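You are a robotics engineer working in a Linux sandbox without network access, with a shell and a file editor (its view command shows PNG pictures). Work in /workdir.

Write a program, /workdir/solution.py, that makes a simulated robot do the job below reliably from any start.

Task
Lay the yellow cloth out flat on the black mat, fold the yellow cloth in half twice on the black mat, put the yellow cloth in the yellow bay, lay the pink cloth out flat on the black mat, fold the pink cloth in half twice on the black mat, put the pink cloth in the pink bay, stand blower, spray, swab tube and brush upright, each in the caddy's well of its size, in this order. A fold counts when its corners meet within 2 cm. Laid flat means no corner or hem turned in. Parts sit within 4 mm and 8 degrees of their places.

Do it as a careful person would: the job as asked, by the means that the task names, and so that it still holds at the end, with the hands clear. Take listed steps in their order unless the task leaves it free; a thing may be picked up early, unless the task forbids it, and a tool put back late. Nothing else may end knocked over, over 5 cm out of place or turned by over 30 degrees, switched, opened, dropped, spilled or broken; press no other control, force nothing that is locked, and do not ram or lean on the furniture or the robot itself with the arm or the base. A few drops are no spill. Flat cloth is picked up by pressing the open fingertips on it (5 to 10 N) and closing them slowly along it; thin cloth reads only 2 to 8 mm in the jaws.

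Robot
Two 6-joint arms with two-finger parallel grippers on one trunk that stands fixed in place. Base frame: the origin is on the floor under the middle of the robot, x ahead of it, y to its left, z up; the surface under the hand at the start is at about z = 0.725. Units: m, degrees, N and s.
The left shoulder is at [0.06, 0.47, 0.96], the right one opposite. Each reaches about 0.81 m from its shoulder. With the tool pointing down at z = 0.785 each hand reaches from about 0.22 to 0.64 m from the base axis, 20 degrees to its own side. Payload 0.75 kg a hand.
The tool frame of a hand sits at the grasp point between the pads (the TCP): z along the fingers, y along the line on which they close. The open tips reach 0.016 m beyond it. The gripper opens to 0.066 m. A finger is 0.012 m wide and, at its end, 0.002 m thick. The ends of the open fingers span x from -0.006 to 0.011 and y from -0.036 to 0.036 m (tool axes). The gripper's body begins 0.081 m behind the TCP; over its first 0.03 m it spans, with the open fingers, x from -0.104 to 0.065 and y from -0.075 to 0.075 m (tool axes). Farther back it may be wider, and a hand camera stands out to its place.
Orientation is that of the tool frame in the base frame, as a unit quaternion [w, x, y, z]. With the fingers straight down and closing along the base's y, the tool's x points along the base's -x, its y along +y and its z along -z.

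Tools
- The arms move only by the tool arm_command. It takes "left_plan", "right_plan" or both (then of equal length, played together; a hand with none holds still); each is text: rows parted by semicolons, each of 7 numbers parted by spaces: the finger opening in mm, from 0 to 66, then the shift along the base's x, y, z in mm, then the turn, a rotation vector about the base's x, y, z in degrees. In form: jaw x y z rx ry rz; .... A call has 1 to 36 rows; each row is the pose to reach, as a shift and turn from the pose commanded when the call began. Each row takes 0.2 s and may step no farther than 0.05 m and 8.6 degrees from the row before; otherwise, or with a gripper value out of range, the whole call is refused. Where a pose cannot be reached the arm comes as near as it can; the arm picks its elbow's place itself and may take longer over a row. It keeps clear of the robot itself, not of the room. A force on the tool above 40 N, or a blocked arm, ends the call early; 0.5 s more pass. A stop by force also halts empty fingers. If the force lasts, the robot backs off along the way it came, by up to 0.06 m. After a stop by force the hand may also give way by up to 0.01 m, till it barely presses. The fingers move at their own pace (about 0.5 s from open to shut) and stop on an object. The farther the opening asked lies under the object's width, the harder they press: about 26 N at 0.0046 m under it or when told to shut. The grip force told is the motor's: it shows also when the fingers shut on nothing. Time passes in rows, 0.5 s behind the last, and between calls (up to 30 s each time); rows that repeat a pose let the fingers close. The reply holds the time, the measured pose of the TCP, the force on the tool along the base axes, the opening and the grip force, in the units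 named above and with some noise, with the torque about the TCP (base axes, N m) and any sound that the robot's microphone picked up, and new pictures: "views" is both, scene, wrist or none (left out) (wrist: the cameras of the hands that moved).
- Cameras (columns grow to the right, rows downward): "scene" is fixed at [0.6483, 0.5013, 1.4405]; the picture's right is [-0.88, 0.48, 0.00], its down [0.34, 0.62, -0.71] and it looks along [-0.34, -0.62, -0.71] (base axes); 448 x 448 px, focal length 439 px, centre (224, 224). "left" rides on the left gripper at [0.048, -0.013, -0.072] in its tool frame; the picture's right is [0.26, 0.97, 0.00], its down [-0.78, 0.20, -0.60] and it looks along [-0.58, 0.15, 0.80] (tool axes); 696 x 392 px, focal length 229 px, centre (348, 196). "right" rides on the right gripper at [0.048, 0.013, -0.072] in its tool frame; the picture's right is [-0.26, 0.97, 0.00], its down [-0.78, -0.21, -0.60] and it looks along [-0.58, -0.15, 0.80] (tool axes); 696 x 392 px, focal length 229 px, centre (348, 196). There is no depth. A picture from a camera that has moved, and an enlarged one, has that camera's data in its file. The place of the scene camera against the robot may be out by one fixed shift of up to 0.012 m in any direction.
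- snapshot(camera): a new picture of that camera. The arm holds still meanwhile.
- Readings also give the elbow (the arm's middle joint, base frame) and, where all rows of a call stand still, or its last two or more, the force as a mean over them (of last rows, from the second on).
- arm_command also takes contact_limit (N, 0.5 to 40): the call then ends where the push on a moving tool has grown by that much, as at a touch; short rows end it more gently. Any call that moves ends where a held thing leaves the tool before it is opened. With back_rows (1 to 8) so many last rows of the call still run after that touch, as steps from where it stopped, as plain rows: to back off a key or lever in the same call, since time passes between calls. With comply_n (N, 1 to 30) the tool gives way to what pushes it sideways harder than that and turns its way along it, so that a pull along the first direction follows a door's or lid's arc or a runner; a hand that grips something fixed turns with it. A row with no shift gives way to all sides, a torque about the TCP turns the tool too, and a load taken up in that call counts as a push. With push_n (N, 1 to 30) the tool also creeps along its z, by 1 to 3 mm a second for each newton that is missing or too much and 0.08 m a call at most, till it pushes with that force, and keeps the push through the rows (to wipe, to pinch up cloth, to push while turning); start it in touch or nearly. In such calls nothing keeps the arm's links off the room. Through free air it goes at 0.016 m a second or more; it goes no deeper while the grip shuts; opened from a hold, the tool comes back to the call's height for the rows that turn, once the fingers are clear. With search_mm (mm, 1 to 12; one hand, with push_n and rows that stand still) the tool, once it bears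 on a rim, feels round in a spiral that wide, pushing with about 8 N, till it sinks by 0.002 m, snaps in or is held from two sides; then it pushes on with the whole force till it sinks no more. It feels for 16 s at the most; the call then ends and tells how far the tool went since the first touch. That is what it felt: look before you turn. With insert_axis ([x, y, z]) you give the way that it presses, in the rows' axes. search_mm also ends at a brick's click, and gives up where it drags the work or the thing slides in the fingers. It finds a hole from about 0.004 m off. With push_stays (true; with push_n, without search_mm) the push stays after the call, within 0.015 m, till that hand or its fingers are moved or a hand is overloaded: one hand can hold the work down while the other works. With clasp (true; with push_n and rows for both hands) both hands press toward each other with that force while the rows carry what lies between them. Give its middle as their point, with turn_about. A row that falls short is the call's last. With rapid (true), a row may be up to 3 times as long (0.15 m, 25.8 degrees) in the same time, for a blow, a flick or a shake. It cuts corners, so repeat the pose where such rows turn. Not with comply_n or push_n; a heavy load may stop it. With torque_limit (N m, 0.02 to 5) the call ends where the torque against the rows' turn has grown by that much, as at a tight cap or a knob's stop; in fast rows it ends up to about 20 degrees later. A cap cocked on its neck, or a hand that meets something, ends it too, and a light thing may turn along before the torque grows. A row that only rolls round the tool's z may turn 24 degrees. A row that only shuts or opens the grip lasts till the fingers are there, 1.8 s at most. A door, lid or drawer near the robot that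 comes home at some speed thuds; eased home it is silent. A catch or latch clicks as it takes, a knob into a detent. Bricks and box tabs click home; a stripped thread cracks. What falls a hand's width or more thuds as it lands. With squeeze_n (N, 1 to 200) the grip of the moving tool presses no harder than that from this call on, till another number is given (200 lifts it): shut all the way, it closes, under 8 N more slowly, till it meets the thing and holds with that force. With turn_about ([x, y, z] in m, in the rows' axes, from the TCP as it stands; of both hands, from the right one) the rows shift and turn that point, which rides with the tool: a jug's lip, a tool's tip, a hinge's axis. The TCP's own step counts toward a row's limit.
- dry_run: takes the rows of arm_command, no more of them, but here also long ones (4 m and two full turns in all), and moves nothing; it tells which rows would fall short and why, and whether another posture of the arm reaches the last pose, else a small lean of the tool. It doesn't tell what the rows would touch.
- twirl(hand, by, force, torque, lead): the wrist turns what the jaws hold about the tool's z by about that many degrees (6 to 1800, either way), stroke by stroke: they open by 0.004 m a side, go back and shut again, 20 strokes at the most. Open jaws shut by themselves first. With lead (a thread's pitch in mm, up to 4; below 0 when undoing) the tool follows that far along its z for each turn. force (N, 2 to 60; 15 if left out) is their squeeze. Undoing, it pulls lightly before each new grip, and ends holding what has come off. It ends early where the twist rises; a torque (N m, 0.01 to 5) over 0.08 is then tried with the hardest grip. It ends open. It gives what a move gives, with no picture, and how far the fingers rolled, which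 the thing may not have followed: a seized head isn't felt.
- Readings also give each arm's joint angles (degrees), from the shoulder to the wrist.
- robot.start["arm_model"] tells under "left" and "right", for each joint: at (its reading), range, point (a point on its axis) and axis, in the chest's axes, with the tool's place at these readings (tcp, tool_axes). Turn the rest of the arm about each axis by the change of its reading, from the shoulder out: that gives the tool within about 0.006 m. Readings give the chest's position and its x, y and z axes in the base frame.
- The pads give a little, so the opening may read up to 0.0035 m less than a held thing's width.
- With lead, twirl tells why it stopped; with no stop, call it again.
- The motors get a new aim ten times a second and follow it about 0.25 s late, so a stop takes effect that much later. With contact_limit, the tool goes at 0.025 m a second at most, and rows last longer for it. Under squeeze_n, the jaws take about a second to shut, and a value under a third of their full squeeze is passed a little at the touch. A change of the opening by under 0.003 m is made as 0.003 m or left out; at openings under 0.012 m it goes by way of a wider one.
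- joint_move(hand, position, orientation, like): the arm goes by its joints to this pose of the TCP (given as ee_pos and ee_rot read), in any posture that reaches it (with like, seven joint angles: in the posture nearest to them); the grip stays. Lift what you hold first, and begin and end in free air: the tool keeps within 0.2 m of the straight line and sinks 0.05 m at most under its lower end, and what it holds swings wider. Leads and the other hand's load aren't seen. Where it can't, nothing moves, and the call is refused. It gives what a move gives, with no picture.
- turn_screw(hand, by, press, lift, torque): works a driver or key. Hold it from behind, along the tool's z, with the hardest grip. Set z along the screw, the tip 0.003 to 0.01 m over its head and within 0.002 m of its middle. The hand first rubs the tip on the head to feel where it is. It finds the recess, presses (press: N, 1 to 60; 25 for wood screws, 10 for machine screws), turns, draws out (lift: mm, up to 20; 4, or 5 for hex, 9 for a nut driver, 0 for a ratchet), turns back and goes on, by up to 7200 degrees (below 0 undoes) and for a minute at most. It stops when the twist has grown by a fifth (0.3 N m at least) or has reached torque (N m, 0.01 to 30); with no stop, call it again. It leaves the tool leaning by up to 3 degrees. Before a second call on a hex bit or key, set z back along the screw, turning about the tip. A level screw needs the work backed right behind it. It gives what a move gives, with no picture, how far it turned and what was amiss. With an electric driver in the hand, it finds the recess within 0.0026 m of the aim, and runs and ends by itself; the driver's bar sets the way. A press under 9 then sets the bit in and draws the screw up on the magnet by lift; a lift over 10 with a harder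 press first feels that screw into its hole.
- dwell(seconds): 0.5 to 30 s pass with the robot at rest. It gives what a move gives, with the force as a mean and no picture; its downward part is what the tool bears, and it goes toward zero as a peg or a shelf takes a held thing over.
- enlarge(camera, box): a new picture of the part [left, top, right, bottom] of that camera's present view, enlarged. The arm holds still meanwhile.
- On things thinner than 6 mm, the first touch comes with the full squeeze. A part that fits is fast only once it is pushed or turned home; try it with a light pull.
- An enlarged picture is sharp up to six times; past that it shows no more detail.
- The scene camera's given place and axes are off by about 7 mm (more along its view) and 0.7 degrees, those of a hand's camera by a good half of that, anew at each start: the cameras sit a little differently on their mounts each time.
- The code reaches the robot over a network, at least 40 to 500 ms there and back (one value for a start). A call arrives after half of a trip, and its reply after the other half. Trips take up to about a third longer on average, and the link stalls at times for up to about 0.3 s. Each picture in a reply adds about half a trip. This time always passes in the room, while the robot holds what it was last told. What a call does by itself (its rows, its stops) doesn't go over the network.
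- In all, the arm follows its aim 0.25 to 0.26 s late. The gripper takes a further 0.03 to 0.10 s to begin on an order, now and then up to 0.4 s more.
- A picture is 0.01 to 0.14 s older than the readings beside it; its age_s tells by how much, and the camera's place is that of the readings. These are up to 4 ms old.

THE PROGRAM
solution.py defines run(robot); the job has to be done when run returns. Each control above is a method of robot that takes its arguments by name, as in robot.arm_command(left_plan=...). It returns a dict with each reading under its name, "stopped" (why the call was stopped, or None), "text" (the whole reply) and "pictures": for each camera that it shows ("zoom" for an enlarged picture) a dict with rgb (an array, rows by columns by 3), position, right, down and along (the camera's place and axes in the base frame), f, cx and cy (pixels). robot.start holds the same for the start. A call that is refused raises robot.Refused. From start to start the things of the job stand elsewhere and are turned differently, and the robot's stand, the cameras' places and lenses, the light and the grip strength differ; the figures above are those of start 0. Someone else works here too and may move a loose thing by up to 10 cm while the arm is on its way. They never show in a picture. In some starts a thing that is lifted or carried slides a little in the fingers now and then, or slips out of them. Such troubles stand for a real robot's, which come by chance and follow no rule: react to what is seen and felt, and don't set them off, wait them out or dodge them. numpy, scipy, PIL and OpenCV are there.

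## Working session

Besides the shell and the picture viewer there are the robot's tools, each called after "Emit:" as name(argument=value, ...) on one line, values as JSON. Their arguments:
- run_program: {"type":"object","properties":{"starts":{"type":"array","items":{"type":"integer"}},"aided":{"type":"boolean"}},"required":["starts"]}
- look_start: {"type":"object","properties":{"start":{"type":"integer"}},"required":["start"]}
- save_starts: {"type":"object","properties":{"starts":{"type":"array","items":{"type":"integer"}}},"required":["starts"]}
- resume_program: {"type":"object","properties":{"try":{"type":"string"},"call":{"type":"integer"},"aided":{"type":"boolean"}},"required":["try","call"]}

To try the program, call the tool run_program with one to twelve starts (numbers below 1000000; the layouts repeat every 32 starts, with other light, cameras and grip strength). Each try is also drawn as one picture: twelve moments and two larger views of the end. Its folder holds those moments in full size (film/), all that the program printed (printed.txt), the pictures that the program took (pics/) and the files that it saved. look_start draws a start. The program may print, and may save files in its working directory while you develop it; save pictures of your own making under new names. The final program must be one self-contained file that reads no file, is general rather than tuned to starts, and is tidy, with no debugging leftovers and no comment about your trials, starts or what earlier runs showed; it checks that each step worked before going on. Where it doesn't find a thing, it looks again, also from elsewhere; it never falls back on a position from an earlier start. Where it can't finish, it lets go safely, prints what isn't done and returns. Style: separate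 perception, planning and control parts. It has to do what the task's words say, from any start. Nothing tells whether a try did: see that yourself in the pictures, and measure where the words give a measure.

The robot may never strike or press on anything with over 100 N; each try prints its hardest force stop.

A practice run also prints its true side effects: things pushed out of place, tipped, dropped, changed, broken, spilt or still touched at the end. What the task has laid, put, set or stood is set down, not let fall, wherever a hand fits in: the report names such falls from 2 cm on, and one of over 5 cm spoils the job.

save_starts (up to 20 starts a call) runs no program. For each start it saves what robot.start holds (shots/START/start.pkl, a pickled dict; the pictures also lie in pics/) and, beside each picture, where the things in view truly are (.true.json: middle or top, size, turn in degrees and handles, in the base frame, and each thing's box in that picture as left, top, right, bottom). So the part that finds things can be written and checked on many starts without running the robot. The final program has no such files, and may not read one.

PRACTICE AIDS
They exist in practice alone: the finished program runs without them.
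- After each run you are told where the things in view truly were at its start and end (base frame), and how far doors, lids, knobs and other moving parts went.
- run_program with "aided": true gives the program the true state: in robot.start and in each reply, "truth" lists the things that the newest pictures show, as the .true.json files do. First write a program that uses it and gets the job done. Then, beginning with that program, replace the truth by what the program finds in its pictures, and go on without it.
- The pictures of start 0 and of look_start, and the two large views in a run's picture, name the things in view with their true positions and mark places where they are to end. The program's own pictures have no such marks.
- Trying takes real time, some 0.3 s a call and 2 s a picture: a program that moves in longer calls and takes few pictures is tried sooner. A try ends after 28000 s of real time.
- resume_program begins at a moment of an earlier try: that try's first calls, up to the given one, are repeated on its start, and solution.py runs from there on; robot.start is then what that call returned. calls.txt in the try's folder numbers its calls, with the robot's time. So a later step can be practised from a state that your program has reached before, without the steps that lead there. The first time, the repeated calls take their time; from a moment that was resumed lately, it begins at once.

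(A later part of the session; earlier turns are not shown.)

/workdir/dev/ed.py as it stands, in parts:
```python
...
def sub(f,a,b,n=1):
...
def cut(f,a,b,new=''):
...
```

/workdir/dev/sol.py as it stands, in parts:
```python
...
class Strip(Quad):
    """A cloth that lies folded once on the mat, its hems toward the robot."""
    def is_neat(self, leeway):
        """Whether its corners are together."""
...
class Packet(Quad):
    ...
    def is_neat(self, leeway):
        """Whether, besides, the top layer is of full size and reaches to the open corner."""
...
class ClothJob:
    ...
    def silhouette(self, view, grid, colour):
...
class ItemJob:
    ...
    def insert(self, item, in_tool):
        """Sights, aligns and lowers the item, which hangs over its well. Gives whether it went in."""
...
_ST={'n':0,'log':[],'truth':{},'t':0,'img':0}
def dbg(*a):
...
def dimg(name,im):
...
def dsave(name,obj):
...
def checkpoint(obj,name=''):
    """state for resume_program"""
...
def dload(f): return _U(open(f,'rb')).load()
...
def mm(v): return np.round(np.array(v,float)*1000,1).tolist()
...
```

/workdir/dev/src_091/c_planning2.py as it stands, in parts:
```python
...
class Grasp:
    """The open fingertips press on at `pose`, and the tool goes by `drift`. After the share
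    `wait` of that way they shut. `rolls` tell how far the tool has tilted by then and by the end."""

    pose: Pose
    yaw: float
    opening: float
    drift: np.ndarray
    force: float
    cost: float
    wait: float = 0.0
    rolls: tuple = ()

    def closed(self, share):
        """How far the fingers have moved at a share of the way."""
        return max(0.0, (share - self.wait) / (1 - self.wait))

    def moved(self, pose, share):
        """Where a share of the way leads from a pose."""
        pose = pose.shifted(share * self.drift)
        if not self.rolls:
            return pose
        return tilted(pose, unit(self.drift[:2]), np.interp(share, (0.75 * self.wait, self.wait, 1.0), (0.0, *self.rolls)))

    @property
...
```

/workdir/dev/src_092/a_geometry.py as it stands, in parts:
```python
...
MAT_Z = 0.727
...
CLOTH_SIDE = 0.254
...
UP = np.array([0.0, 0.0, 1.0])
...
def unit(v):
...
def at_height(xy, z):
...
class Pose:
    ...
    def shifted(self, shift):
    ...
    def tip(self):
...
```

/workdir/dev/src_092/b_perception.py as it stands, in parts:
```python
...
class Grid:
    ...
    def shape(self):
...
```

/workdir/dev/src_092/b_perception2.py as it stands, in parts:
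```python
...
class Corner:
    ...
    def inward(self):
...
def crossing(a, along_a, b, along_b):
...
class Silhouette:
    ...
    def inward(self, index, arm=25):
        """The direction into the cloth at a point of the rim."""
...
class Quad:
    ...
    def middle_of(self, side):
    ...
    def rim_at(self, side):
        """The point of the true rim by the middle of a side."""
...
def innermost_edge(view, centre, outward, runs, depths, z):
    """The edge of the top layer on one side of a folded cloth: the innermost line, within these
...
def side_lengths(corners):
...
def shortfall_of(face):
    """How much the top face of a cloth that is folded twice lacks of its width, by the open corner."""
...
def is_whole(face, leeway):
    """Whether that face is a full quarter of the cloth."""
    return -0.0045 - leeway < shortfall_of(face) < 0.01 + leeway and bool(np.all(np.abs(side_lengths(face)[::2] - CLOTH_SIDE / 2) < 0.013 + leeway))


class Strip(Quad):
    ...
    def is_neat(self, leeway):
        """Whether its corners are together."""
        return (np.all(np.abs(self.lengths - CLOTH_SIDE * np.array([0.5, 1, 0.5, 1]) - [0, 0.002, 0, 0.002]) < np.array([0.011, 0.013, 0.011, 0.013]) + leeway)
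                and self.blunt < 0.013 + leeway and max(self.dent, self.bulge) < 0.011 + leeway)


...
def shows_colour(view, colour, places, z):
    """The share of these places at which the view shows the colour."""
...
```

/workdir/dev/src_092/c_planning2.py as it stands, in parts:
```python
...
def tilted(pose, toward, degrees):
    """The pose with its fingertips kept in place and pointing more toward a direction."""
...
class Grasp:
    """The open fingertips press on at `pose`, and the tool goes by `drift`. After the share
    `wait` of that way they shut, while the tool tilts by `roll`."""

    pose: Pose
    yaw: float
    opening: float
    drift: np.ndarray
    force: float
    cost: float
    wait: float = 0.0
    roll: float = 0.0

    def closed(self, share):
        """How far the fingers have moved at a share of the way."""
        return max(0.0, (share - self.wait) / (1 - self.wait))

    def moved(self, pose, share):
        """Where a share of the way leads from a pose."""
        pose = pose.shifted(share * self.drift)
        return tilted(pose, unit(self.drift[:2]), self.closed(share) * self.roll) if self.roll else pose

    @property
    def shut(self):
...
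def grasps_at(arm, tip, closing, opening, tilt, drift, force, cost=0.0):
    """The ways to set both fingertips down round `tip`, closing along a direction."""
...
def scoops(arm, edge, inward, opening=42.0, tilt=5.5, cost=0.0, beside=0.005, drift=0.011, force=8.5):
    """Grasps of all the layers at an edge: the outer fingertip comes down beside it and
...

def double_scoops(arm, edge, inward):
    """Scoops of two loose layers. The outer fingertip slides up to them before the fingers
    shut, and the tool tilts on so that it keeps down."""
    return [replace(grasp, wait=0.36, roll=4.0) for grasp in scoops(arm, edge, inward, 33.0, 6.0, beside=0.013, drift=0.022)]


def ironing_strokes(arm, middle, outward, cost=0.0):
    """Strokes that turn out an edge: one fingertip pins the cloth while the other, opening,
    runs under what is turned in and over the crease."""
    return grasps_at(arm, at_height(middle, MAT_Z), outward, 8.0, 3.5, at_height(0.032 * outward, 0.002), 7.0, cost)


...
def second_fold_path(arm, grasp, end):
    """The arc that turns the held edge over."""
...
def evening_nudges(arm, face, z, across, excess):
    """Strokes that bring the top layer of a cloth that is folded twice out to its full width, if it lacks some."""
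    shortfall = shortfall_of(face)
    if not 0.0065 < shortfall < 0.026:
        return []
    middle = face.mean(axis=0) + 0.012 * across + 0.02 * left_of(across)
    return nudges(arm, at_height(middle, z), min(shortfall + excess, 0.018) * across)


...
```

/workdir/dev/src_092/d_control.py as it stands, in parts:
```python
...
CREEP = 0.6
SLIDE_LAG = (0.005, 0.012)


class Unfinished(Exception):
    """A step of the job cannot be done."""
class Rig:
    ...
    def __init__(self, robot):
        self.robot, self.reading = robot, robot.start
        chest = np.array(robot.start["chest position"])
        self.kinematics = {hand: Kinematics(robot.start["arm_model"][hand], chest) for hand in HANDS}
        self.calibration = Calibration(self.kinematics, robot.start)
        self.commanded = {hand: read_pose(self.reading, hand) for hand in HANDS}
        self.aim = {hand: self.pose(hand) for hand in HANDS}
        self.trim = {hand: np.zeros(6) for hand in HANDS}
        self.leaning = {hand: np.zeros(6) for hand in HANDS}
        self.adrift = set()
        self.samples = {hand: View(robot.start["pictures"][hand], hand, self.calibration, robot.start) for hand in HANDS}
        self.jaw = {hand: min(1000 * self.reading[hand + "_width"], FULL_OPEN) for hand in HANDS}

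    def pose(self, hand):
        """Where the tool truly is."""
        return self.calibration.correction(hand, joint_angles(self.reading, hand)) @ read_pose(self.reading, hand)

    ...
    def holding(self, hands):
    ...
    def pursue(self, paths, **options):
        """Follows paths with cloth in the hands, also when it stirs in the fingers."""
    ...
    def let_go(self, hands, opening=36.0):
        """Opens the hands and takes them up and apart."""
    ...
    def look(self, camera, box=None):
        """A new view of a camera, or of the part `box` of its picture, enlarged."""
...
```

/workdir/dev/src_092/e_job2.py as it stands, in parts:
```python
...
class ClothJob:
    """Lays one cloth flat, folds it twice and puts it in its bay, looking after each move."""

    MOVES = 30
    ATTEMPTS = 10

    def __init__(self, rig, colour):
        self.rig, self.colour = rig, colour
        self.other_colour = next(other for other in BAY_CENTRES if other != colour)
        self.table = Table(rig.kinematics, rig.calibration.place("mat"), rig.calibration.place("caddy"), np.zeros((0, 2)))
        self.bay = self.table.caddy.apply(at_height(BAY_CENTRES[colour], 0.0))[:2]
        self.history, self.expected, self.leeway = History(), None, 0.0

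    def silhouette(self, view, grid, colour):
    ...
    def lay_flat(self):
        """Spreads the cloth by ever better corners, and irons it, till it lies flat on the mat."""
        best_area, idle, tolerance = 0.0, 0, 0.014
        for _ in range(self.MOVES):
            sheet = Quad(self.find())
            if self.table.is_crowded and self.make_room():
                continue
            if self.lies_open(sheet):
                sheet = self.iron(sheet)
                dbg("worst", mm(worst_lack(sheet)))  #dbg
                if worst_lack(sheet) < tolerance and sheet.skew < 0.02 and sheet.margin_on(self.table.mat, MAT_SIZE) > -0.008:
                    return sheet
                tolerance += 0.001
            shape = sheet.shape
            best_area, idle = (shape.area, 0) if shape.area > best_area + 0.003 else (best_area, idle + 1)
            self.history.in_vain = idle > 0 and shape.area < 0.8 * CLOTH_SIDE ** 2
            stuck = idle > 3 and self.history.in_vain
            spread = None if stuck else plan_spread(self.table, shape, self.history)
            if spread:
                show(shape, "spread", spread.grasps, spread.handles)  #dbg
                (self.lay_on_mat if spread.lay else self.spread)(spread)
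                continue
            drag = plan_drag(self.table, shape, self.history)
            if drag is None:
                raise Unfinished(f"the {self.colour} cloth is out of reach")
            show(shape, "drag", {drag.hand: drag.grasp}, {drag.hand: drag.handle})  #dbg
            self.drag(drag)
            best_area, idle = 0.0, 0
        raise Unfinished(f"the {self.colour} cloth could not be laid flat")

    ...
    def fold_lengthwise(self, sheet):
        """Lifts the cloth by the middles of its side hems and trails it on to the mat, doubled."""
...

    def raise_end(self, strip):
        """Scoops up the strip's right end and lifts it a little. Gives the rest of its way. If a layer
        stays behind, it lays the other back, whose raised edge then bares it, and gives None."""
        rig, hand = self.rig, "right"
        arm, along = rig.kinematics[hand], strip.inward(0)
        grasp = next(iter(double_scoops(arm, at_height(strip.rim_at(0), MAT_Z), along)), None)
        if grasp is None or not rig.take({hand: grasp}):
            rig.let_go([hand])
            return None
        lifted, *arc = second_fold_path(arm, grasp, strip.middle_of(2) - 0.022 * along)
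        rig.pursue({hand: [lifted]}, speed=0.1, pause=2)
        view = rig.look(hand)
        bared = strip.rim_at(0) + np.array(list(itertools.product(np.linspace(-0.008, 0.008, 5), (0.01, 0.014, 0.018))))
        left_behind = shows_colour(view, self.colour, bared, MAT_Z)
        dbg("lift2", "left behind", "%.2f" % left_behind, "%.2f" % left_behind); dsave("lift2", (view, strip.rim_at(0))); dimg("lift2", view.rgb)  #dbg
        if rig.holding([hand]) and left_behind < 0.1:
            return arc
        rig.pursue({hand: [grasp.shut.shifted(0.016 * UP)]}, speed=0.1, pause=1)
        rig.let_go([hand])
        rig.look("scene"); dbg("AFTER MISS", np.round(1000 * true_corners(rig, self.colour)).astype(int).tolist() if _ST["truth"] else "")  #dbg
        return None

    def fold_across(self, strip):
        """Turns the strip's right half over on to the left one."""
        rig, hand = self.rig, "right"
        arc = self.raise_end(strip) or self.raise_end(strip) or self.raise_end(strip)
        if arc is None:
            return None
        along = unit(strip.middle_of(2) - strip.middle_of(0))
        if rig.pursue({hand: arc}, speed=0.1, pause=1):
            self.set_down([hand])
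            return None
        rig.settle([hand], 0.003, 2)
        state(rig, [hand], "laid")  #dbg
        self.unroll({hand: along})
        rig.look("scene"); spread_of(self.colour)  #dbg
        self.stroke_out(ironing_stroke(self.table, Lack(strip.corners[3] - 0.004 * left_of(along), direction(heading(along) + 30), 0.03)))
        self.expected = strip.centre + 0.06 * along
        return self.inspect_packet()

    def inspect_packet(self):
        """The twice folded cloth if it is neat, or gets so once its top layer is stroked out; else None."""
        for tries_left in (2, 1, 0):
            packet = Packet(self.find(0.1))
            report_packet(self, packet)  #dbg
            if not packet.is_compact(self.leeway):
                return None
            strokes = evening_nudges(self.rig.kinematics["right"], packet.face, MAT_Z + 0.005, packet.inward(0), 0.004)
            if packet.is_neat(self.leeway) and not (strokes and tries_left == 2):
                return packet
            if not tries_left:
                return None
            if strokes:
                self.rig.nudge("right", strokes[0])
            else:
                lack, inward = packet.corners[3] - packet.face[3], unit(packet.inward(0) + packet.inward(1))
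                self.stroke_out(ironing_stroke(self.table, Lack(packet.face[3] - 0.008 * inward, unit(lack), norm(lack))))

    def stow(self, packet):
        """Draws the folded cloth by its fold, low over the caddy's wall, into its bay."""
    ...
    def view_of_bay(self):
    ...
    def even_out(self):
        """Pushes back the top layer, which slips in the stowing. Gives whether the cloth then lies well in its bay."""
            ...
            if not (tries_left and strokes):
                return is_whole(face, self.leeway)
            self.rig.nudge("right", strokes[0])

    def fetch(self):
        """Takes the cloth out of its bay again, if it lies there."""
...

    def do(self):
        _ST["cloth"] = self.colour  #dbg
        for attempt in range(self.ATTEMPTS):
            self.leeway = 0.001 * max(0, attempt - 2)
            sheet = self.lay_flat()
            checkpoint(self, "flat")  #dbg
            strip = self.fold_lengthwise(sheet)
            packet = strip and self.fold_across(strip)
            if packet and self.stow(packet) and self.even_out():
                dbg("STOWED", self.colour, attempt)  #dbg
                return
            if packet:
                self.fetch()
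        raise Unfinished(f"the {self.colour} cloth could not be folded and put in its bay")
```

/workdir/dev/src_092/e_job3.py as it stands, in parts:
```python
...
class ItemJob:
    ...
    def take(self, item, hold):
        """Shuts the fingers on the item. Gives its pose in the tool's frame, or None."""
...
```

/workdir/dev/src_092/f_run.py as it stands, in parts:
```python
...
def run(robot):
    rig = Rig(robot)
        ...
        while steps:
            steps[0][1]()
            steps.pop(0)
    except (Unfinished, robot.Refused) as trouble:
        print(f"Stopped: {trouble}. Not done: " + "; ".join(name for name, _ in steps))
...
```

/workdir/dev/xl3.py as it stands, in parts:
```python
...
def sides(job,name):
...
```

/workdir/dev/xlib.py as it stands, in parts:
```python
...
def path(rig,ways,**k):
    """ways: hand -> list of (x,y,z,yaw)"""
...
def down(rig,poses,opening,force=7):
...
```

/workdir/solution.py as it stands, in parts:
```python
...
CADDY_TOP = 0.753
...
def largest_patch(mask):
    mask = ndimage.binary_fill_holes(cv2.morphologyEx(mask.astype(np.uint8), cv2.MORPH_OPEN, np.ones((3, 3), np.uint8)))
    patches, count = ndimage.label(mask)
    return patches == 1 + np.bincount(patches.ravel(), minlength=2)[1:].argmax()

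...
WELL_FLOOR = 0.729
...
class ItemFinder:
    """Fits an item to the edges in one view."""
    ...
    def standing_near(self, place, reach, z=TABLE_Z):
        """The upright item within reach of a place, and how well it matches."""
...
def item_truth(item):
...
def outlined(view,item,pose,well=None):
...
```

View /workdir/view/a.png

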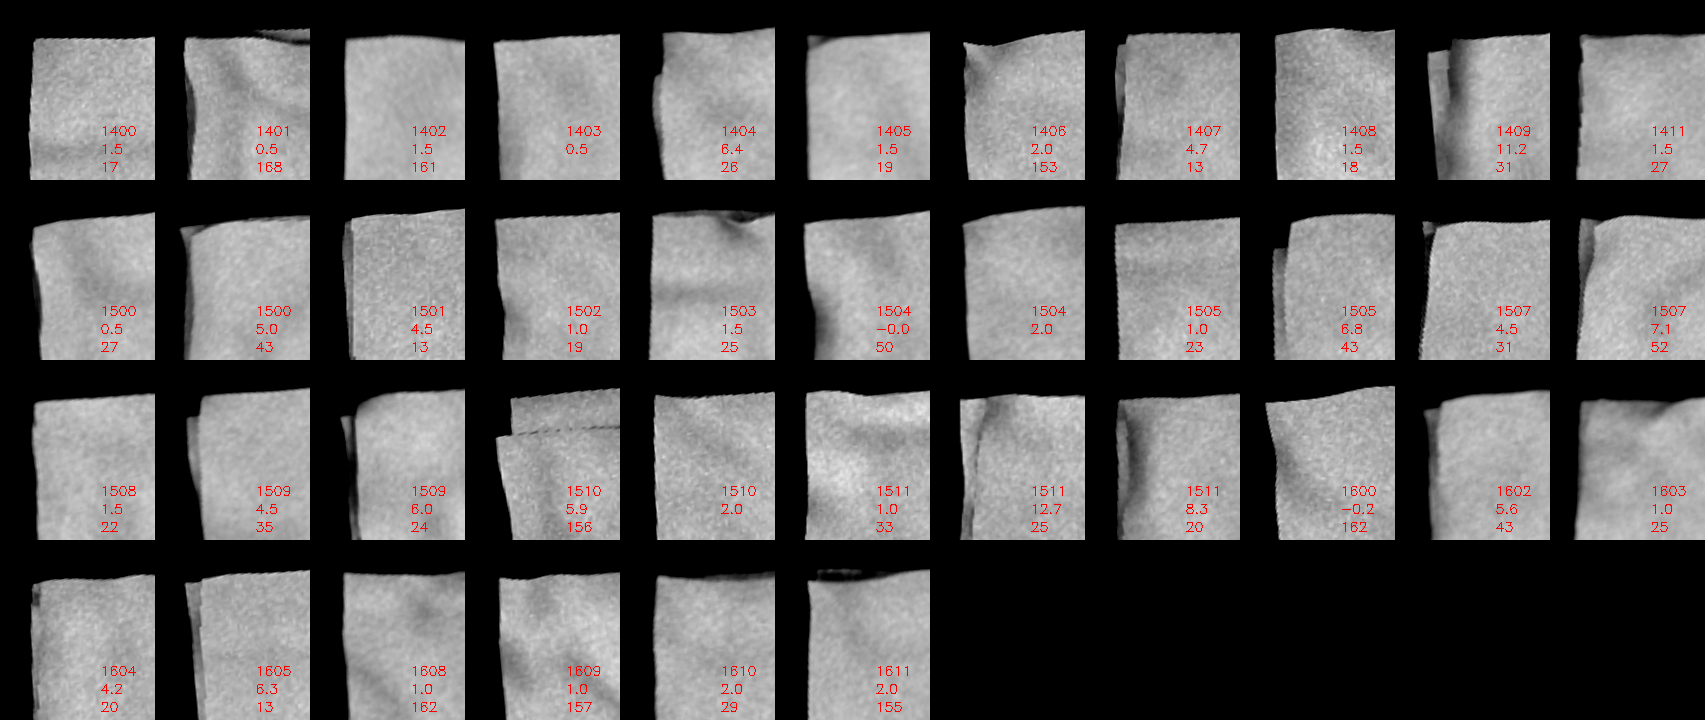

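```bash
cd /workdir; cat > /tmp/e2.py <<'EOF'
exec(open('/workdir/dev/ed.py').read())
F='/workdir/src/f_run.py'
sub(P,'''`wait` of that way they shut, while the tool tilts by `roll`."""''','''`wait` of that way they shut. `rolls` tell how far the tool has tilted by then and by the end."""''')
sub(P,"    roll: float = 0.0\n","    rolls: tuple = ()\n")
sub(P,'''        return tilted(pose, unit(self.drift[:2]), self.closed(share) * self.roll) if self.roll else pose
''','''        if not self.rolls:
            return pose
        return tilted(pose, unit(self.drift[:2]), np.interp(share, (0.75 * self.wait, self.wait, 1.0), (0.0, *self.rolls)))
''')
cut(P,"def double_scoops(","def ironing_strokes(",'''def double_scoops(arm, edge, inward, bared):
    """Scoops of two loose layers, in which the tool tilts so that the outer fingertip keeps down.
    Unless the lower layer is `bared`, the inner fingertip first draws the top one back."""
    if bared:
        return [replace(grasp, wait=0.36, rolls=(0.0, 4.0)) for grasp in scoops(arm, edge, inward, 33.0, 6.0, beside=0.013, drift=0.022)]
    grasps = grasps_at(arm, edge + at_height(0.001 * inward, 0.003), inward, 36.0, 0.0, at_height(0.025 * inward, -0.003), 8.0)
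    return [replace(grasp, wait=0.45, rolls=(6.5, 10.0)) for grasp in grasps]


''')
sub(P,"if not 0.0065 < shortfall < 0.026:","if not 0.0073 < shortfall < 0.026:")
sub(B,"< shortfall_of(face) < 0.01 + leeway","< shortfall_of(face) < 0.0112 + leeway")
sub(B,'''    return -0.0045 - leeway < shortfall_of(face) < 0.0112 + leeway and bool(np.all(np.abs(side_lengths(face)[::2] - CLOTH_SIDE / 2) < 0.013 + leeway))''',
'''    return (-0.0045 - leeway < shortfall_of(face) < 0.0112 + leeway
            and bool(np.all(np.abs(side_lengths(face)[::2] - CLOTH_SIDE / 2) < 0.0135 + leeway)))''')
sub(B,'''        return (np.all(np.abs(self.lengths - CLOTH_SIDE * np.array([0.5, 1, 0.5, 1]) - [0, 0.002, 0, 0.002]) < np.array([0.011, 0.013, 0.011, 0.013]) + leeway)
                and self.blunt < 0.013 + leeway and max(self.dent, self.bulge) < 0.011 + leeway)
''','''        errors = np.abs(self.lengths.reshape(2, 2) - [CLOTH_SIDE / 2, CLOTH_SIDE + 0.002])
        return (np.all(errors < np.array([0.011, 0.013]) + leeway)
                and self.blunt < 0.013 + leeway and max(self.dent, self.bulge) < 0.011 + leeway)

    def bares_lower_layer(self):
        """Whether, by the near right corner, the top layer ends short of the lower one."""
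        corner, across, along = self.corners[0], unit(self.sides[0]), self.inward(0)
        edge = innermost_edge(self.shape.view, corner + 0.018 * across + 0.045 * along, -along, (-0.014, 0.014), (0.0, 0.055), MAT_Z + 0.004)
        return edge is not None and (crossing(*edge, corner + 0.005 * across, along) - corner) @ along > 0.0035
''')
cut(J,"    def raise_end(self, strip):","        along = unit(strip.middle_of(2) - strip.middle_of(0))",'''    def raise_end(self, strip):
        """Scoops up the strip's right end and lifts it a little. Gives the rest of its way, or None
        after laying it back, unless both layers have come along."""
        rig, hand = self.rig, "right"
        arm, along, bared = rig.kinematics[hand], strip.inward(0), strip.bares_lower_layer()
        grasp = next(iter(double_scoops(arm, at_height(strip.rim_at(0), MAT_Z), along, bared)), None)
        if grasp is None or not rig.take({hand: grasp}):
            rig.let_go([hand])
            return None
        lifted, *arc = second_fold_path(arm, grasp, strip.middle_of(2) - (0.022 if bared else 0.018) * along)
        rig.pursue({hand: [lifted]}, speed=0.1, pause=2)
        view = rig.look(hand)
        beneath = strip.rim_at(0) + np.array(list(itertools.product(np.linspace(-0.008, 0.008, 5), (0.01, 0.014, 0.018))))
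        left_behind = shows_colour(view, self.colour, beneath, MAT_Z)
        dbg("lift2", "left behind", "%.2f" % left_behind, "%.2f" % left_behind); dsave("lift2", (view, strip.rim_at(0))); dimg("lift2", view.rgb)  #dbg
        if rig.holding([hand]) and left_behind < 0.1:
            return arc
        rig.pursue({hand: [grasp.shut.shifted(0.016 * UP)]}, speed=0.1, pause=1)
        rig.let_go([hand])
        return None

    def fold_across(self, strip):
        """Turns the strip's right half over on to the left one."""
        rig, hand = self.rig, "right"
        arc = self.raise_end(strip)
        if arc is None:
            return None
''')
sub(J,'''        for tries_left in (2, 1, 0):
            view = self.view_of_bay()''','''        for tries_left in (3, 2, 1, 0):
            view = self.view_of_bay()''')
sub(J,'''                return is_whole(face, self.leeway)''','''                return not strokes and is_whole(face, self.leeway)''')
sub(J,"    ATTEMPTS = 10\n","    ATTEMPTS = 12\n")
sub(J,'''        for _ in range(self.MOVES):
            sheet''','''        for _ in range(self.MOVES):
            if self.rig.is_late():
                raise Unfinished(f"time is up before the {self.colour} cloth lies flat")
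            sheet''')
cut(J,"    def do(self):","        raise Unfinished(f\"the {self.colour} cloth could not be folded",'''    def do(self):
        """Does all the steps. A cloth that fails a check on the way is laid flat and folded anew."""
        _ST["cloth"] = self.colour  #dbg
        for attempt in range(self.ATTEMPTS):
            self.leeway = 0.001 * max(0, attempt - 3)
            sheet = self.lay_flat()
            checkpoint(self, "flat")  #dbg
            strip = self.fold_lengthwise(sheet)
            packet = strip and self.fold_across(strip)
            if packet and self.stow(packet) and self.even_out():
                dbg("STOWED", self.colour, attempt)  #dbg
                return
            print(f"The {self.colour} cloth is not neat after {'the stowing' if packet else 'the second fold' if strip else 'the first fold'}.")
            if packet:
                self.fetch()
''')
sub(C,'''SLIDE_LAG = (0.005, 0.012)
''','''SLIDE_LAG = (0.005, 0.012)
# Seconds on the computer's clock after which no new move on an unfolded cloth is begun.
PATIENCE = 5700.0
''')
sub(C,'''        self.robot, self.reading = robot, robot.start
''','''        self.robot, self.reading, self.began = robot, robot.start, time.monotonic()
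''')
sub(C,'''    def pose(self, hand):
        """Where the tool truly is."""''','''    def is_late(self):
        return time.monotonic() - self.began > PATIENCE

    def pose(self, hand):
        """Where the tool truly is."""''')
sub(F,'''            steps[0][1]()
            steps.pop(0)
''','''            name, step = steps[0]
            step()
            print(f"Done: {name}.")
            steps.pop(0)
''')
EOF
python3 /tmp/e2.py; sed -n 1,40p src/a_geometry.py; cat dev/build.py; cat src/e_job3.py
```

```text
"""Lays out, folds and stows two cloths, then stands four tools in the caddy's wells.

Parts: geometry and kinematics, perception, planning, control, and the job itself.
All places are in the base frame (m), corrected by a calibration that the program
makes at the start from the outlines of the mat and the bays.
"""
import itertools
import re
from dataclasses import dataclass, field, replace

import cv2
import numpy as np
from scipy import ndimage
from scipy.optimize import least_squares
from scipy.spatial.transform import Rotation

HANDS = ("left", "right")

# Sizes of the things of the job.
TABLE_Z = 0.725
MAT_Z = 0.727
MAT_SIZE = np.array([0.3085, 0.3285])
TABLE_EDGE = -0.18
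CLOTH_Z = 0.729
BAY_Z = 0.7295
BAY_PITCH = 0.168
BAY_FRAME_INSIDE = 0.135
CADDY_BOX = np.array([[-0.17, -0.138], [0.17, 0.086]])
CADDY_TOP = 0.753
CLOTH_SIDE = 0.254

# Sizes of the gripper.
TIP_REACH = 0.016
FULL_OPEN = 66.0
# The hand as balls (x, y, z in the tool frame, radius).
HAND_BALLS = np.array([(0, 0, -0.01, 0.03), (0, -0.025, -0.055, 0.03), (0, 0.025, -0.055, 0.03), (0, -0.05, -0.1, 0.035),
                       (0, 0.05, -0.1, 0.035), (-0.075, 0, -0.105, 0.038), (-0.03, 0, -0.11, 0.04), (0.04, 0, -0.09, 0.03),
                       (0, 0, -0.15, 0.045), (0, 0, -0.21, 0.045)])


"""build.py [exp file]: dev build keeps #dbg lines; 'final' strips them"""
import sys,glob,re
src=''.join(open(f).read() for f in sorted(glob.glob('/workdir/src/*.py')))
mode=sys.argv[1] if len(sys.argv)>1 else 'dev'
if mode=='final':
    out='\n'.join(l for l in src.split('\n') if not l.rstrip().endswith('#dbg'))
    open('/workdir/solution.py','w').write(out)
else:
    out=src+'\n\n'+open('/workdir/dev/dbg.py').read()
    open('/workdir/dev/sol.py','w').write(out)
    if mode=='lib': sys.exit()
    if mode!='dev': out+='\n\n'+open(mode).read()
    out+='\n\nrun=wrap_run(run)\n'
    open('/workdir/solution.py','w').write(out)


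# --------------------------------------------------------------------------------------
# The job: the cleaning tools
# --------------------------------------------------------------------------------------
class ItemJob:
    """Stands the tools in their wells with the right hand, going by that hand's camera."""

    HAND = "right"
    SPOTS = [(-0.13, -0.17), (0.03, -0.17), (0.19, -0.14)]
    FARTHER_SPOTS = [(-0.05, -0.26), (0.12, -0.26), (0.2, 0.02), (0.08, 0.03), (-0.1, 0.03), (-0.1, 0.22), (0.1, 0.22)]

    def __init__(self, rig):
        self.rig, self.arm = rig, rig.kinematics[self.HAND]
        self.standing, self.seated, self.well = {}, [], None

    @property
    def loose(self):
        return [item for item in ITEMS if item not in self.seated]

    def others(self, item):
        return {other: pose for other, pose in self.standing.items() if other is not item}

    def survey(self, wanted):
        """Looks for all the items that are not yet in their wells. Gives whether the wanted one
        and its well were found."""
        rig, caddy = self.rig, self.rig.calibration.place("caddy")
        items, wells = {}, []
        for count, spot in enumerate(self.SPOTS + self.FARTHER_SPOTS):
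            if count >= len(self.SPOTS) and len(items) == len(self.loose) and wells:
                break
            rig.face(self.HAND, caddy.apply([*spot, 0.0])[:2], 0.1, (0.3, 0.34))
            view = rig.look(self.HAND)
            dsave("items", (view, dict(_ST["truth"])))  #dbg
            for item in self.loose:
                pose, match = ItemFinder(view, item).standing()
                merit = match - norm(pose.p[:2] - view.pose.p[:2]) if match > 0.6 else -1.0
                if merit > items.get(item, (-1.0,))[0]:
                    items[item] = (merit, pose)
            well, clearness = find_well(view, wanted, caddy.apply([wanted.well_x, WELL_ROW, 0.0]), 0.12)
            wells += [(clearness, well)] * (clearness > 0.42)
        self.standing.update({item: pose for item, (_, pose) in items.items()})
        self.well = max(wells, key=lambda entry: entry[0])[1] if wells else None
        dbg("survey", count, {i.name: (round(m, 2), item_error(rig, i, p)) for i, (m, p) in items.items()}, [(round(c, 2), mm(w - caddy.apply([wanted.well_x, WELL_ROW, 0.0])[:2])) for c, w in wells])  #dbg
        return wanted in items and bool(wells)

    def close_view(self, item, *poses):
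        """An enlarged view that shows the item at these poses."""
        points = np.concatenate([pose.apply(item.circles(8)).reshape(-1, 3) for pose in poses])
        return self.rig.look_at(self.HAND, np.concatenate([points + shift for shift in 0.008 * np.concatenate([np.eye(3), -np.eye(3)])]))

    def reach_for(self, item):
        """Brings the open fingers round the item, looking on the way whether all still stands
        where it stood. Gives the holds for taking it up and setting it down, or None."""
        rig, hand = self.rig, self.HAND
        holds = plan_holds(self.arm, item, self.standing[item].p, self.well, self.others(item))
        if holds is None:
            raise Unfinished(f"the {item.name} is out of reach")
        dbg("holds", item.name, [(round(h.yaw), h.lean, round(h.opening)) for h in holds])  #dbg
        hover = holds[0].at(self.standing[item].p).shifted(0.075 * UP)
        if rig.travel({hand: hover}, over=ITEM_TOP + 0.025, jaws={hand: holds[0].opening}, pause=2):
            return None
        view = rig.look(hand)
        pose, match = ItemFinder(view, item).standing_near(self.standing[item].p, 0.012)
        seen = {other: ItemFinder(view, other).standing() for other in self.loose if other is not item}
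        dimg("hover", outlined(view, item, pose)); dsave("hover", (view, self.standing[item], dict(_ST["truth"])))  #dbg
        dbg("hover", round(match, 2), mm(pose.p - self.standing[item].p), {i.name: (round(f, 2), p and item_error(rig, i, p)) for i, (p, f) in seen.items()})  #dbg
        if match < 0.6 or any(sure > 0.75 and (other not in self.standing or norm(place.p - self.standing[other].p) > 0.015)
                               for other, (place, sure) in seen.items()):
            return None
        self.standing[item] = pose
        rig.follow({hand: holds[0].at(pose.p).shifted(0.075 * UP)}, pause=1)
        rig.settle([hand], 0.002, 2)
        if rig.follow({hand: holds[0].at(pose.p)}, speed=0.08, pause=1):
            return None
        rig.settle([hand], 0.0015, 3)
        return holds

    def take(self, item, hold):
        """Shuts the fingers on the item. Gives its pose in the tool's frame, or None."""
        rig, hand = self.rig, self.HAND
        for _ in range(2):
            view = self.close_view(item, self.standing[item])
            pose, match = ItemFinder(view, item).standing_near(self.standing[item].p, 0.006)
            off = hold.at(pose.p).p - rig.pose(hand).p
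            dimg("round", outlined(view, item, pose)); dsave("round", (view, self.standing[item], dict(_ST["truth"])))  #dbg
            dbg("round", round(match, 2), mm(off), item_error(rig, item, pose))  #dbg
            if match < 0.5 or norm(off) > 0.012:
                return None
            self.standing[item] = pose
            if norm(off[:2]) < 0.0025:
                break
            rig.follow({hand: hold.at(pose.p)}, pause=1)
            rig.settle([hand], 0.0015, 2)
        in_tool = rig.pose(hand).inverse() @ pose
        rig.grip({hand: 2000 * item.radii.max() + 4}, rows=2)
        rig.grip({hand: 0.0}, squeeze_n=item.squeeze)
        rig.grip({hand: 0.0}, rows=2)
        state(rig, [hand], "shut")  #dbg
        in_tool.p[1] -= in_tool.apply(item.grip_height * UP)[1]
        return in_tool if self.holds(item) else None

    def holds(self, item):
        return abs(self.rig.width(self.HAND) - 2 * item.radii.max() + 0.002) < 0.007

    def sight(self, item, in_tool):
        """Looks past the held item at its well. Gives the item's pose in the tool's frame, or None."""
        tool = self.rig.pose(self.HAND)
        view = self.close_view(item, tool @ in_tool, upright(self.well, CADDY_TOP - 0.01))
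        pose, match = ItemFinder(view, item).held_near(tool @ in_tool, tool)
        well, clearness = find_well(view, item, self.well, 0.012, view.free(2) & ~Figure(view, item, pose).mask(view.rgb.shape, margin=2))
        dimg("over", outlined(view, item, pose, well)); dsave("over", (view, tool @ in_tool, self.well, dict(_ST["truth"])))  #dbg
        dbg("over", "match %.2f clear %.2f" % (match, clearness), "slid", mm(pose.p - (tool @ in_tool).p), "tilt", np.round(57.3 * pose.R[:2, 2], 1), "well", mm(well - self.well), "off", mm(pose.p - at_height(well, CADDY_TOP)), item_truth(item))  #dbg
        if match < 0.42:
            return None
        self.well = well if clearness > 0.13 else self.well
        return tool.inverse() @ pose

    def pose_for(self, in_tool, foot):
        """The tool's pose that has the held item stand at a place, set upright if it leans much."""
        held = self.rig.pose(self.HAND) @ in_tool
        lean = np.cross(held.R[:, 2], UP)
        return Pose(foot, turn(lean * (norm(lean) > np.radians(4))) @ held.R) @ in_tool.inverse()

    def home_in(self, in_tool):
        """Brings the item's foot just over the well's rim. Each try comes the same way, so that
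        the joints' friction holds the hand back alike and can be trimmed away."""
        rig, hand = self.rig, self.HAND
        goal = self.pose_for(in_tool, at_height(self.well, CADDY_TOP + 0.005))
        for _ in range(5):
            rig.follow({hand: [run_up(self.arm, goal), goal]}, speed=0.04, pause=2)
            miss = (goal @ in_tool).p - (rig.pose(hand) @ in_tool).p
            dbg("home", mm(miss), np.round(57.3 * rig.miss(hand)[3:], 1))  #dbg
            if norm(miss[:2]) < 0.0008 and abs(miss[2]) < 0.003:
                break
            rig.trim[hand][:3] += 0.85 * miss

    def lower(self, in_tool):
        """Lowers the aligned item into its well. Gives whether it went in."""
        rig, hand = self.rig, self.HAND
        foot = (rig.pose(hand) @ in_tool).p[2]
        depth = min(foot - WELL_FLOOR, rig.pose(hand).tip[2] - CADDY_TOP - 0.003)
        entry = foot - CADDY_TOP + 0.008
        for step, slack in ((entry, 0.004), (depth - entry, 0.008)):
            stop = rig.shift({hand: -step * UP}, speed=0.03, pause=2)
            dbg("lower", mm(step), "miss", mm(rig.miss(hand)[:3]), rig.force(hand).round(1), mm(rig.width(hand)))  #dbg
            if stop or rig.miss(hand)[2] < -slack:
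                return False
        return True

    def insert(self, item, in_tool):
        """Sights, aligns and lowers the item, which hangs over its well. Gives whether it went in."""
        rig, hand = self.rig, self.HAND
        for attempt in range(4):
            if attempt:
                aside = at_height(0.012 * direction(120 * attempt), 0.0)
                rig.shift({hand: (SIGHTING_HEIGHT - (rig.aim[hand] @ in_tool).p[2]) * UP}, speed=0.05)
                rig.shift({hand: at_height(self.well - (rig.aim[hand] @ in_tool).p[:2], 0.0) + aside}, speed=0.05, pause=2)
            if not self.holds(item):
                return False
            seen = self.sight(item, in_tool)
            if seen:
                in_tool = seen
                self.home_in(in_tool)
                dbg("homed", item_truth(item))  #dbg
                if self.lower(in_tool) and self.holds(item):
                    return True
        return False

    def release(self, opening):
        rig, hand = self.rig, self.HAND
        rig.grip({hand: min(1000 * rig.width(hand), FULL_OPEN)})
        rig.grip({hand: max(opening, rig.jaw[hand])}, rows=3)
        rig.follow({hand: within_reach(self.arm, rig.aim[hand].shifted(0.075 * UP))}, speed=0.08, pause=1)

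    def put_back(self, item, hold, path):
        """Takes the item back the way it came and sets it down where it stood."""
        rig, hand = self.rig, self.HAND
        dbg("PUT BACK")  #dbg
        if self.holds(item):
            rig.shift({hand: max(0.0, path[-1].p[2] - rig.aim[hand].p[2]) * UP}, speed=0.05)
            rig.follow({hand: path[::-1]}, speed=0.12)
            rig.follow({hand: hold.at(self.standing[item].p)}, speed=0.05, pause=1, contact_limit=12)
        self.release(hold.opening)

    def is_seated(self, item):
        """Whether the item stands on the floor of its well."""
        top = item.above(CADDY_TOP - WELL_FLOOR)
        for attempt in range(2):
            if attempt:
                self.rig.face(self.HAND, self.well, 0.05, (0.24, 0.28))
            view = self.close_view(item, upright(self.well, WELL_FLOOR))
            (pose, match), (_, on_rim) = (ItemFinder(view, top).standing_near(self.well, 0.004, z) for z in (WELL_FLOOR, CADDY_TOP))
            dimg("seated", outlined(view, top, pose)); dsave("seated", (view, self.well, dict(_ST["truth"])))  #dbg
            dbg("seated", round(match, 2), round(on_rim, 2), mm(pose.p[:2] - self.well), item_truth(item))  #dbg
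            if match > max(0.55, on_rim):
                return True
        return False

    def stand(self, item):
        rig, hand = self.rig, self.HAND
        for _ in range(6):
            holds = self.survey(item) and self.reach_for(item)
            in_tool = holds and self.take(item, holds[0])
            path = in_tool and carrying_path(self.arm, *holds, self.standing[item].p, at_height(self.well, 0.0), self.others(item))
            if not path:
                dbg("NOT TAKEN")  #dbg
                self.release(holds[0].opening if holds else 0.0)
                continue
            rig.follow({hand: path[:1]}, speed=0.08)
            stop = rig.follow({hand: path[1:]}, speed=0.12, pause=2)
            state(rig, [hand], "carried %s at %.3f" % (stop, path[0].p[2] - item.grip_height))  #dbg
            if stop or not self.insert(item, in_tool):
                self.put_back(item, holds[0], path)
                continue
            self.release(holds[1].opening)
            if self.is_seated(item):
                self.seated.append(item)
                self.standing[item] = upright(self.well, WELL_FLOOR)
                return
        raise Unfinished(f"the {item.name} could not be stood in its well")
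```

```bash
cd /workdir; grep -h "real time" runs/092*/dbg.txt runs/091*/dbg.txt | tr '\n' ';'; echo; sed -i 's/^import re$/import re\nimport time/' src/a_geometry.py; sed -i 's/time.monotonic()/time.time()/; s/PATIENCE = 5700.0/PATIENCE = 5500.0/' src/d_control.py; python3 dev/build.py lib; python3 dev/build.py final; cat > dev/chk.py <<'EOF'
import ast,re,builtins,collections
s=open('/workdir/solution.py').read(); t=ast.parse(s)
defs=[n.name for n in ast.walk(t) if isinstance(n,(ast.FunctionDef,ast.ClassDef))]+[x.id for n in t.body if isinstance(n,ast.Assign) for x in n.targets if isinstance(x,ast.Name)]
print('unused',[d for d in set(defs) if len(re.findall(r'\b'+d+r'\b',s))==defs.count(d) and not d.startswith('__')])
import symtable
g=set(dir(builtins)); top=symtable.symtable(s,'s','exec'); g|={y.get_name() for y in top.get_symbols() if y.is_assigned() or y.is_imported()}
def walk(tb):
    for y in tb.get_symbols():
        if y.is_global() and y.get_name() not in g: print('undefined',y.get_name(),tb.get_name())
    for c in tb.get_children(): walk(c)
walk(top)
for f in ast.walk(t):
    if isinstance(f,ast.FunctionDef):
        st={n.id for n in ast.walk(f) if isinstance(n,ast.Name) and isinstance(n.ctx,ast.Store)}|{a.arg for a in f.args.args}; ld={n.id for n in ast.walk(f) if isinstance(n,ast.Name) and isinstance(n.ctx,ast.Load)}|{n.target.id for n in ast.walk(f) if isinstance(n,ast.AugAssign) and isinstance(n.target,ast.Name)}
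        u=st-ld-{'_','self'}
        if u: print('unused local',f.name,u)
print(len(s.split('\n')),'lines; longest',max(map(len,s.split('\n'))),'; suspicious',re.findall(r'dbg|truth|pickle|open\(|start \d|_ST',s))
EOF
python3 dev/chk.py; python3 - <<'EOF'
import sys,glob; sys.path.insert(0,'/workdir/dev')
from sol import *
import os; os.chdir('/tmp')
class Fake:
    def __init__(s,rig): s.rig=rig
for f in sorted(glob.glob('/workdir/runs/092*/ck/*strip.pkl')):
    job=dload(f)[0]; n=f.split('/')[-1][:3]; v,grid,T=dload(f.split('/ck/')[0]+f'/d/{n}_see.pkl')
    s=Strip(job.silhouette(v,grid,job.colour)); b=s.bares_lower_layer(); arm=job.rig.kinematics['right']
    g=double_scoops(arm,at_height(s.rim_at(0),MAT_Z),s.inward(0),b)
    print(f[-24:],s.is_neat(0),b,len(g),mm(g[0].shut.tip[:2]-s.rim_at(0)),len(second_fold_path(arm,g[0],s.middle_of(2))))
EOF
```

```text
[291 541s] real time 1515 cpu 27;[339 561s] real time 1648 cpu 31;[307 531s] real time 1450 cpu 30;[277 522s] real time 1435 cpu 29;[293 556s] real time 1509 cpu 28;[288 542s] real time 1524 cpu 30;[325 534s] real time 1479 cpu 37;[338 569s] real time 1657 cpu 32;[314 522s] real time 1432 cpu 31;[291 522s] real time 1483 cpu 28;[261 547s] real time 1531 cpu 29;[317 521s] real time 1466 cpu 31;[542 974s] real time 2321 cpu 44;[536 1057s] real time 2150 cpu 48;[591 1106s] real time 2604 cpu 46;[479 1040s] real time 2304 cpu 41;[579 1012s] real time 2354 cpu 49;[613 1080s] real time 2653 cpu 49;[486 1038s] real time 2279 cpu 42;[572 937s] real time 2323 cpu 48;[573 969s] real time 2496 cpu 45;[566 975s] real time 2446 cpu 46;[541 961s] real time 2423 cpu 42;[572 965s] real time 2381 cpu 48;
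unused []
unused local largest_patch {'count'}
unused local is_seated {'pose'}
2675 lines; longest 148 ; suspicious ['open(', 'open(', 'open(']
tart1600/ck/134strip.pkl True False 6 [-1.1, 26.0] 6
tart1602/ck/190strip.pkl True True 6 [-0.7, 25.5] 6
tart1603/ck/158strip.pkl True False 6 [1.5, 26.0] 6
tart1604/ck/174strip.pkl True True 6 [-0.2, 25.5] 6
tart1605/ck/207strip.pkl True True 6 [-1.9, 25.4] 6
tart1607/ck/240strip.pkl True False 6 [-0.0, 26.0] 6
tart1608/ck/175strip.pkl True False 6 [-0.9, 26.0] 6
tart1609/ck/183strip.pkl True False 6 [-1.2, 26.0] 6
tart1610/ck/153strip.pkl True False 6 [-0.6, 26.0] 6
tart1611/ck/157strip.pkl True False 6 [-0.4, 26.0] 6
```

```bash
cd /workdir; cat > /tmp/e3.py <<'EOF'
exec(open('/workdir/dev/ed.py').read())
sub(B,"    patches, count = ndimage.label(mask)\n","    patches = ndimage.label(mask)[0]\n")
K='/workdir/src/e_job3.py'
sub(K,"(pose, match), (_, on_rim) = (ItemFinder(view, top).standing_near(self.well, 0.004, z) for z in (WELL_FLOOR, CADDY_TOP))","match, on_rim = (ItemFinder(view, top).standing_near(self.well, 0.004, z)[1] for z in (WELL_FLOOR, CADDY_TOP))")
sub(K,'''dimg("seated", outlined(view, top, pose)); dsave''','dsave')
sub(K,"mm(pose.p[:2] - self.well), item_truth(item))  #dbg\n            if match > max","item_truth(item))  #dbg\n            if match > max")
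sub(C,"PATIENCE = 5500.0","PATIENCE = 5700.0")
EOF
python3 /tmp/e3.py; python3 dev/build.py lib; python3 dev/build.py final; python3 dev/chk.py; python3 -c "import solution; print(solution.run, solution.PATIENCE)"; cp -r src dev/src_093; cp solution.py dev/solution_093.py
```

```text
unused []
2675 lines; longest 148 ; suspicious ['open(', 'open(', 'open(']
<function run at 0x7fdc73d634c0> 5700.0
```

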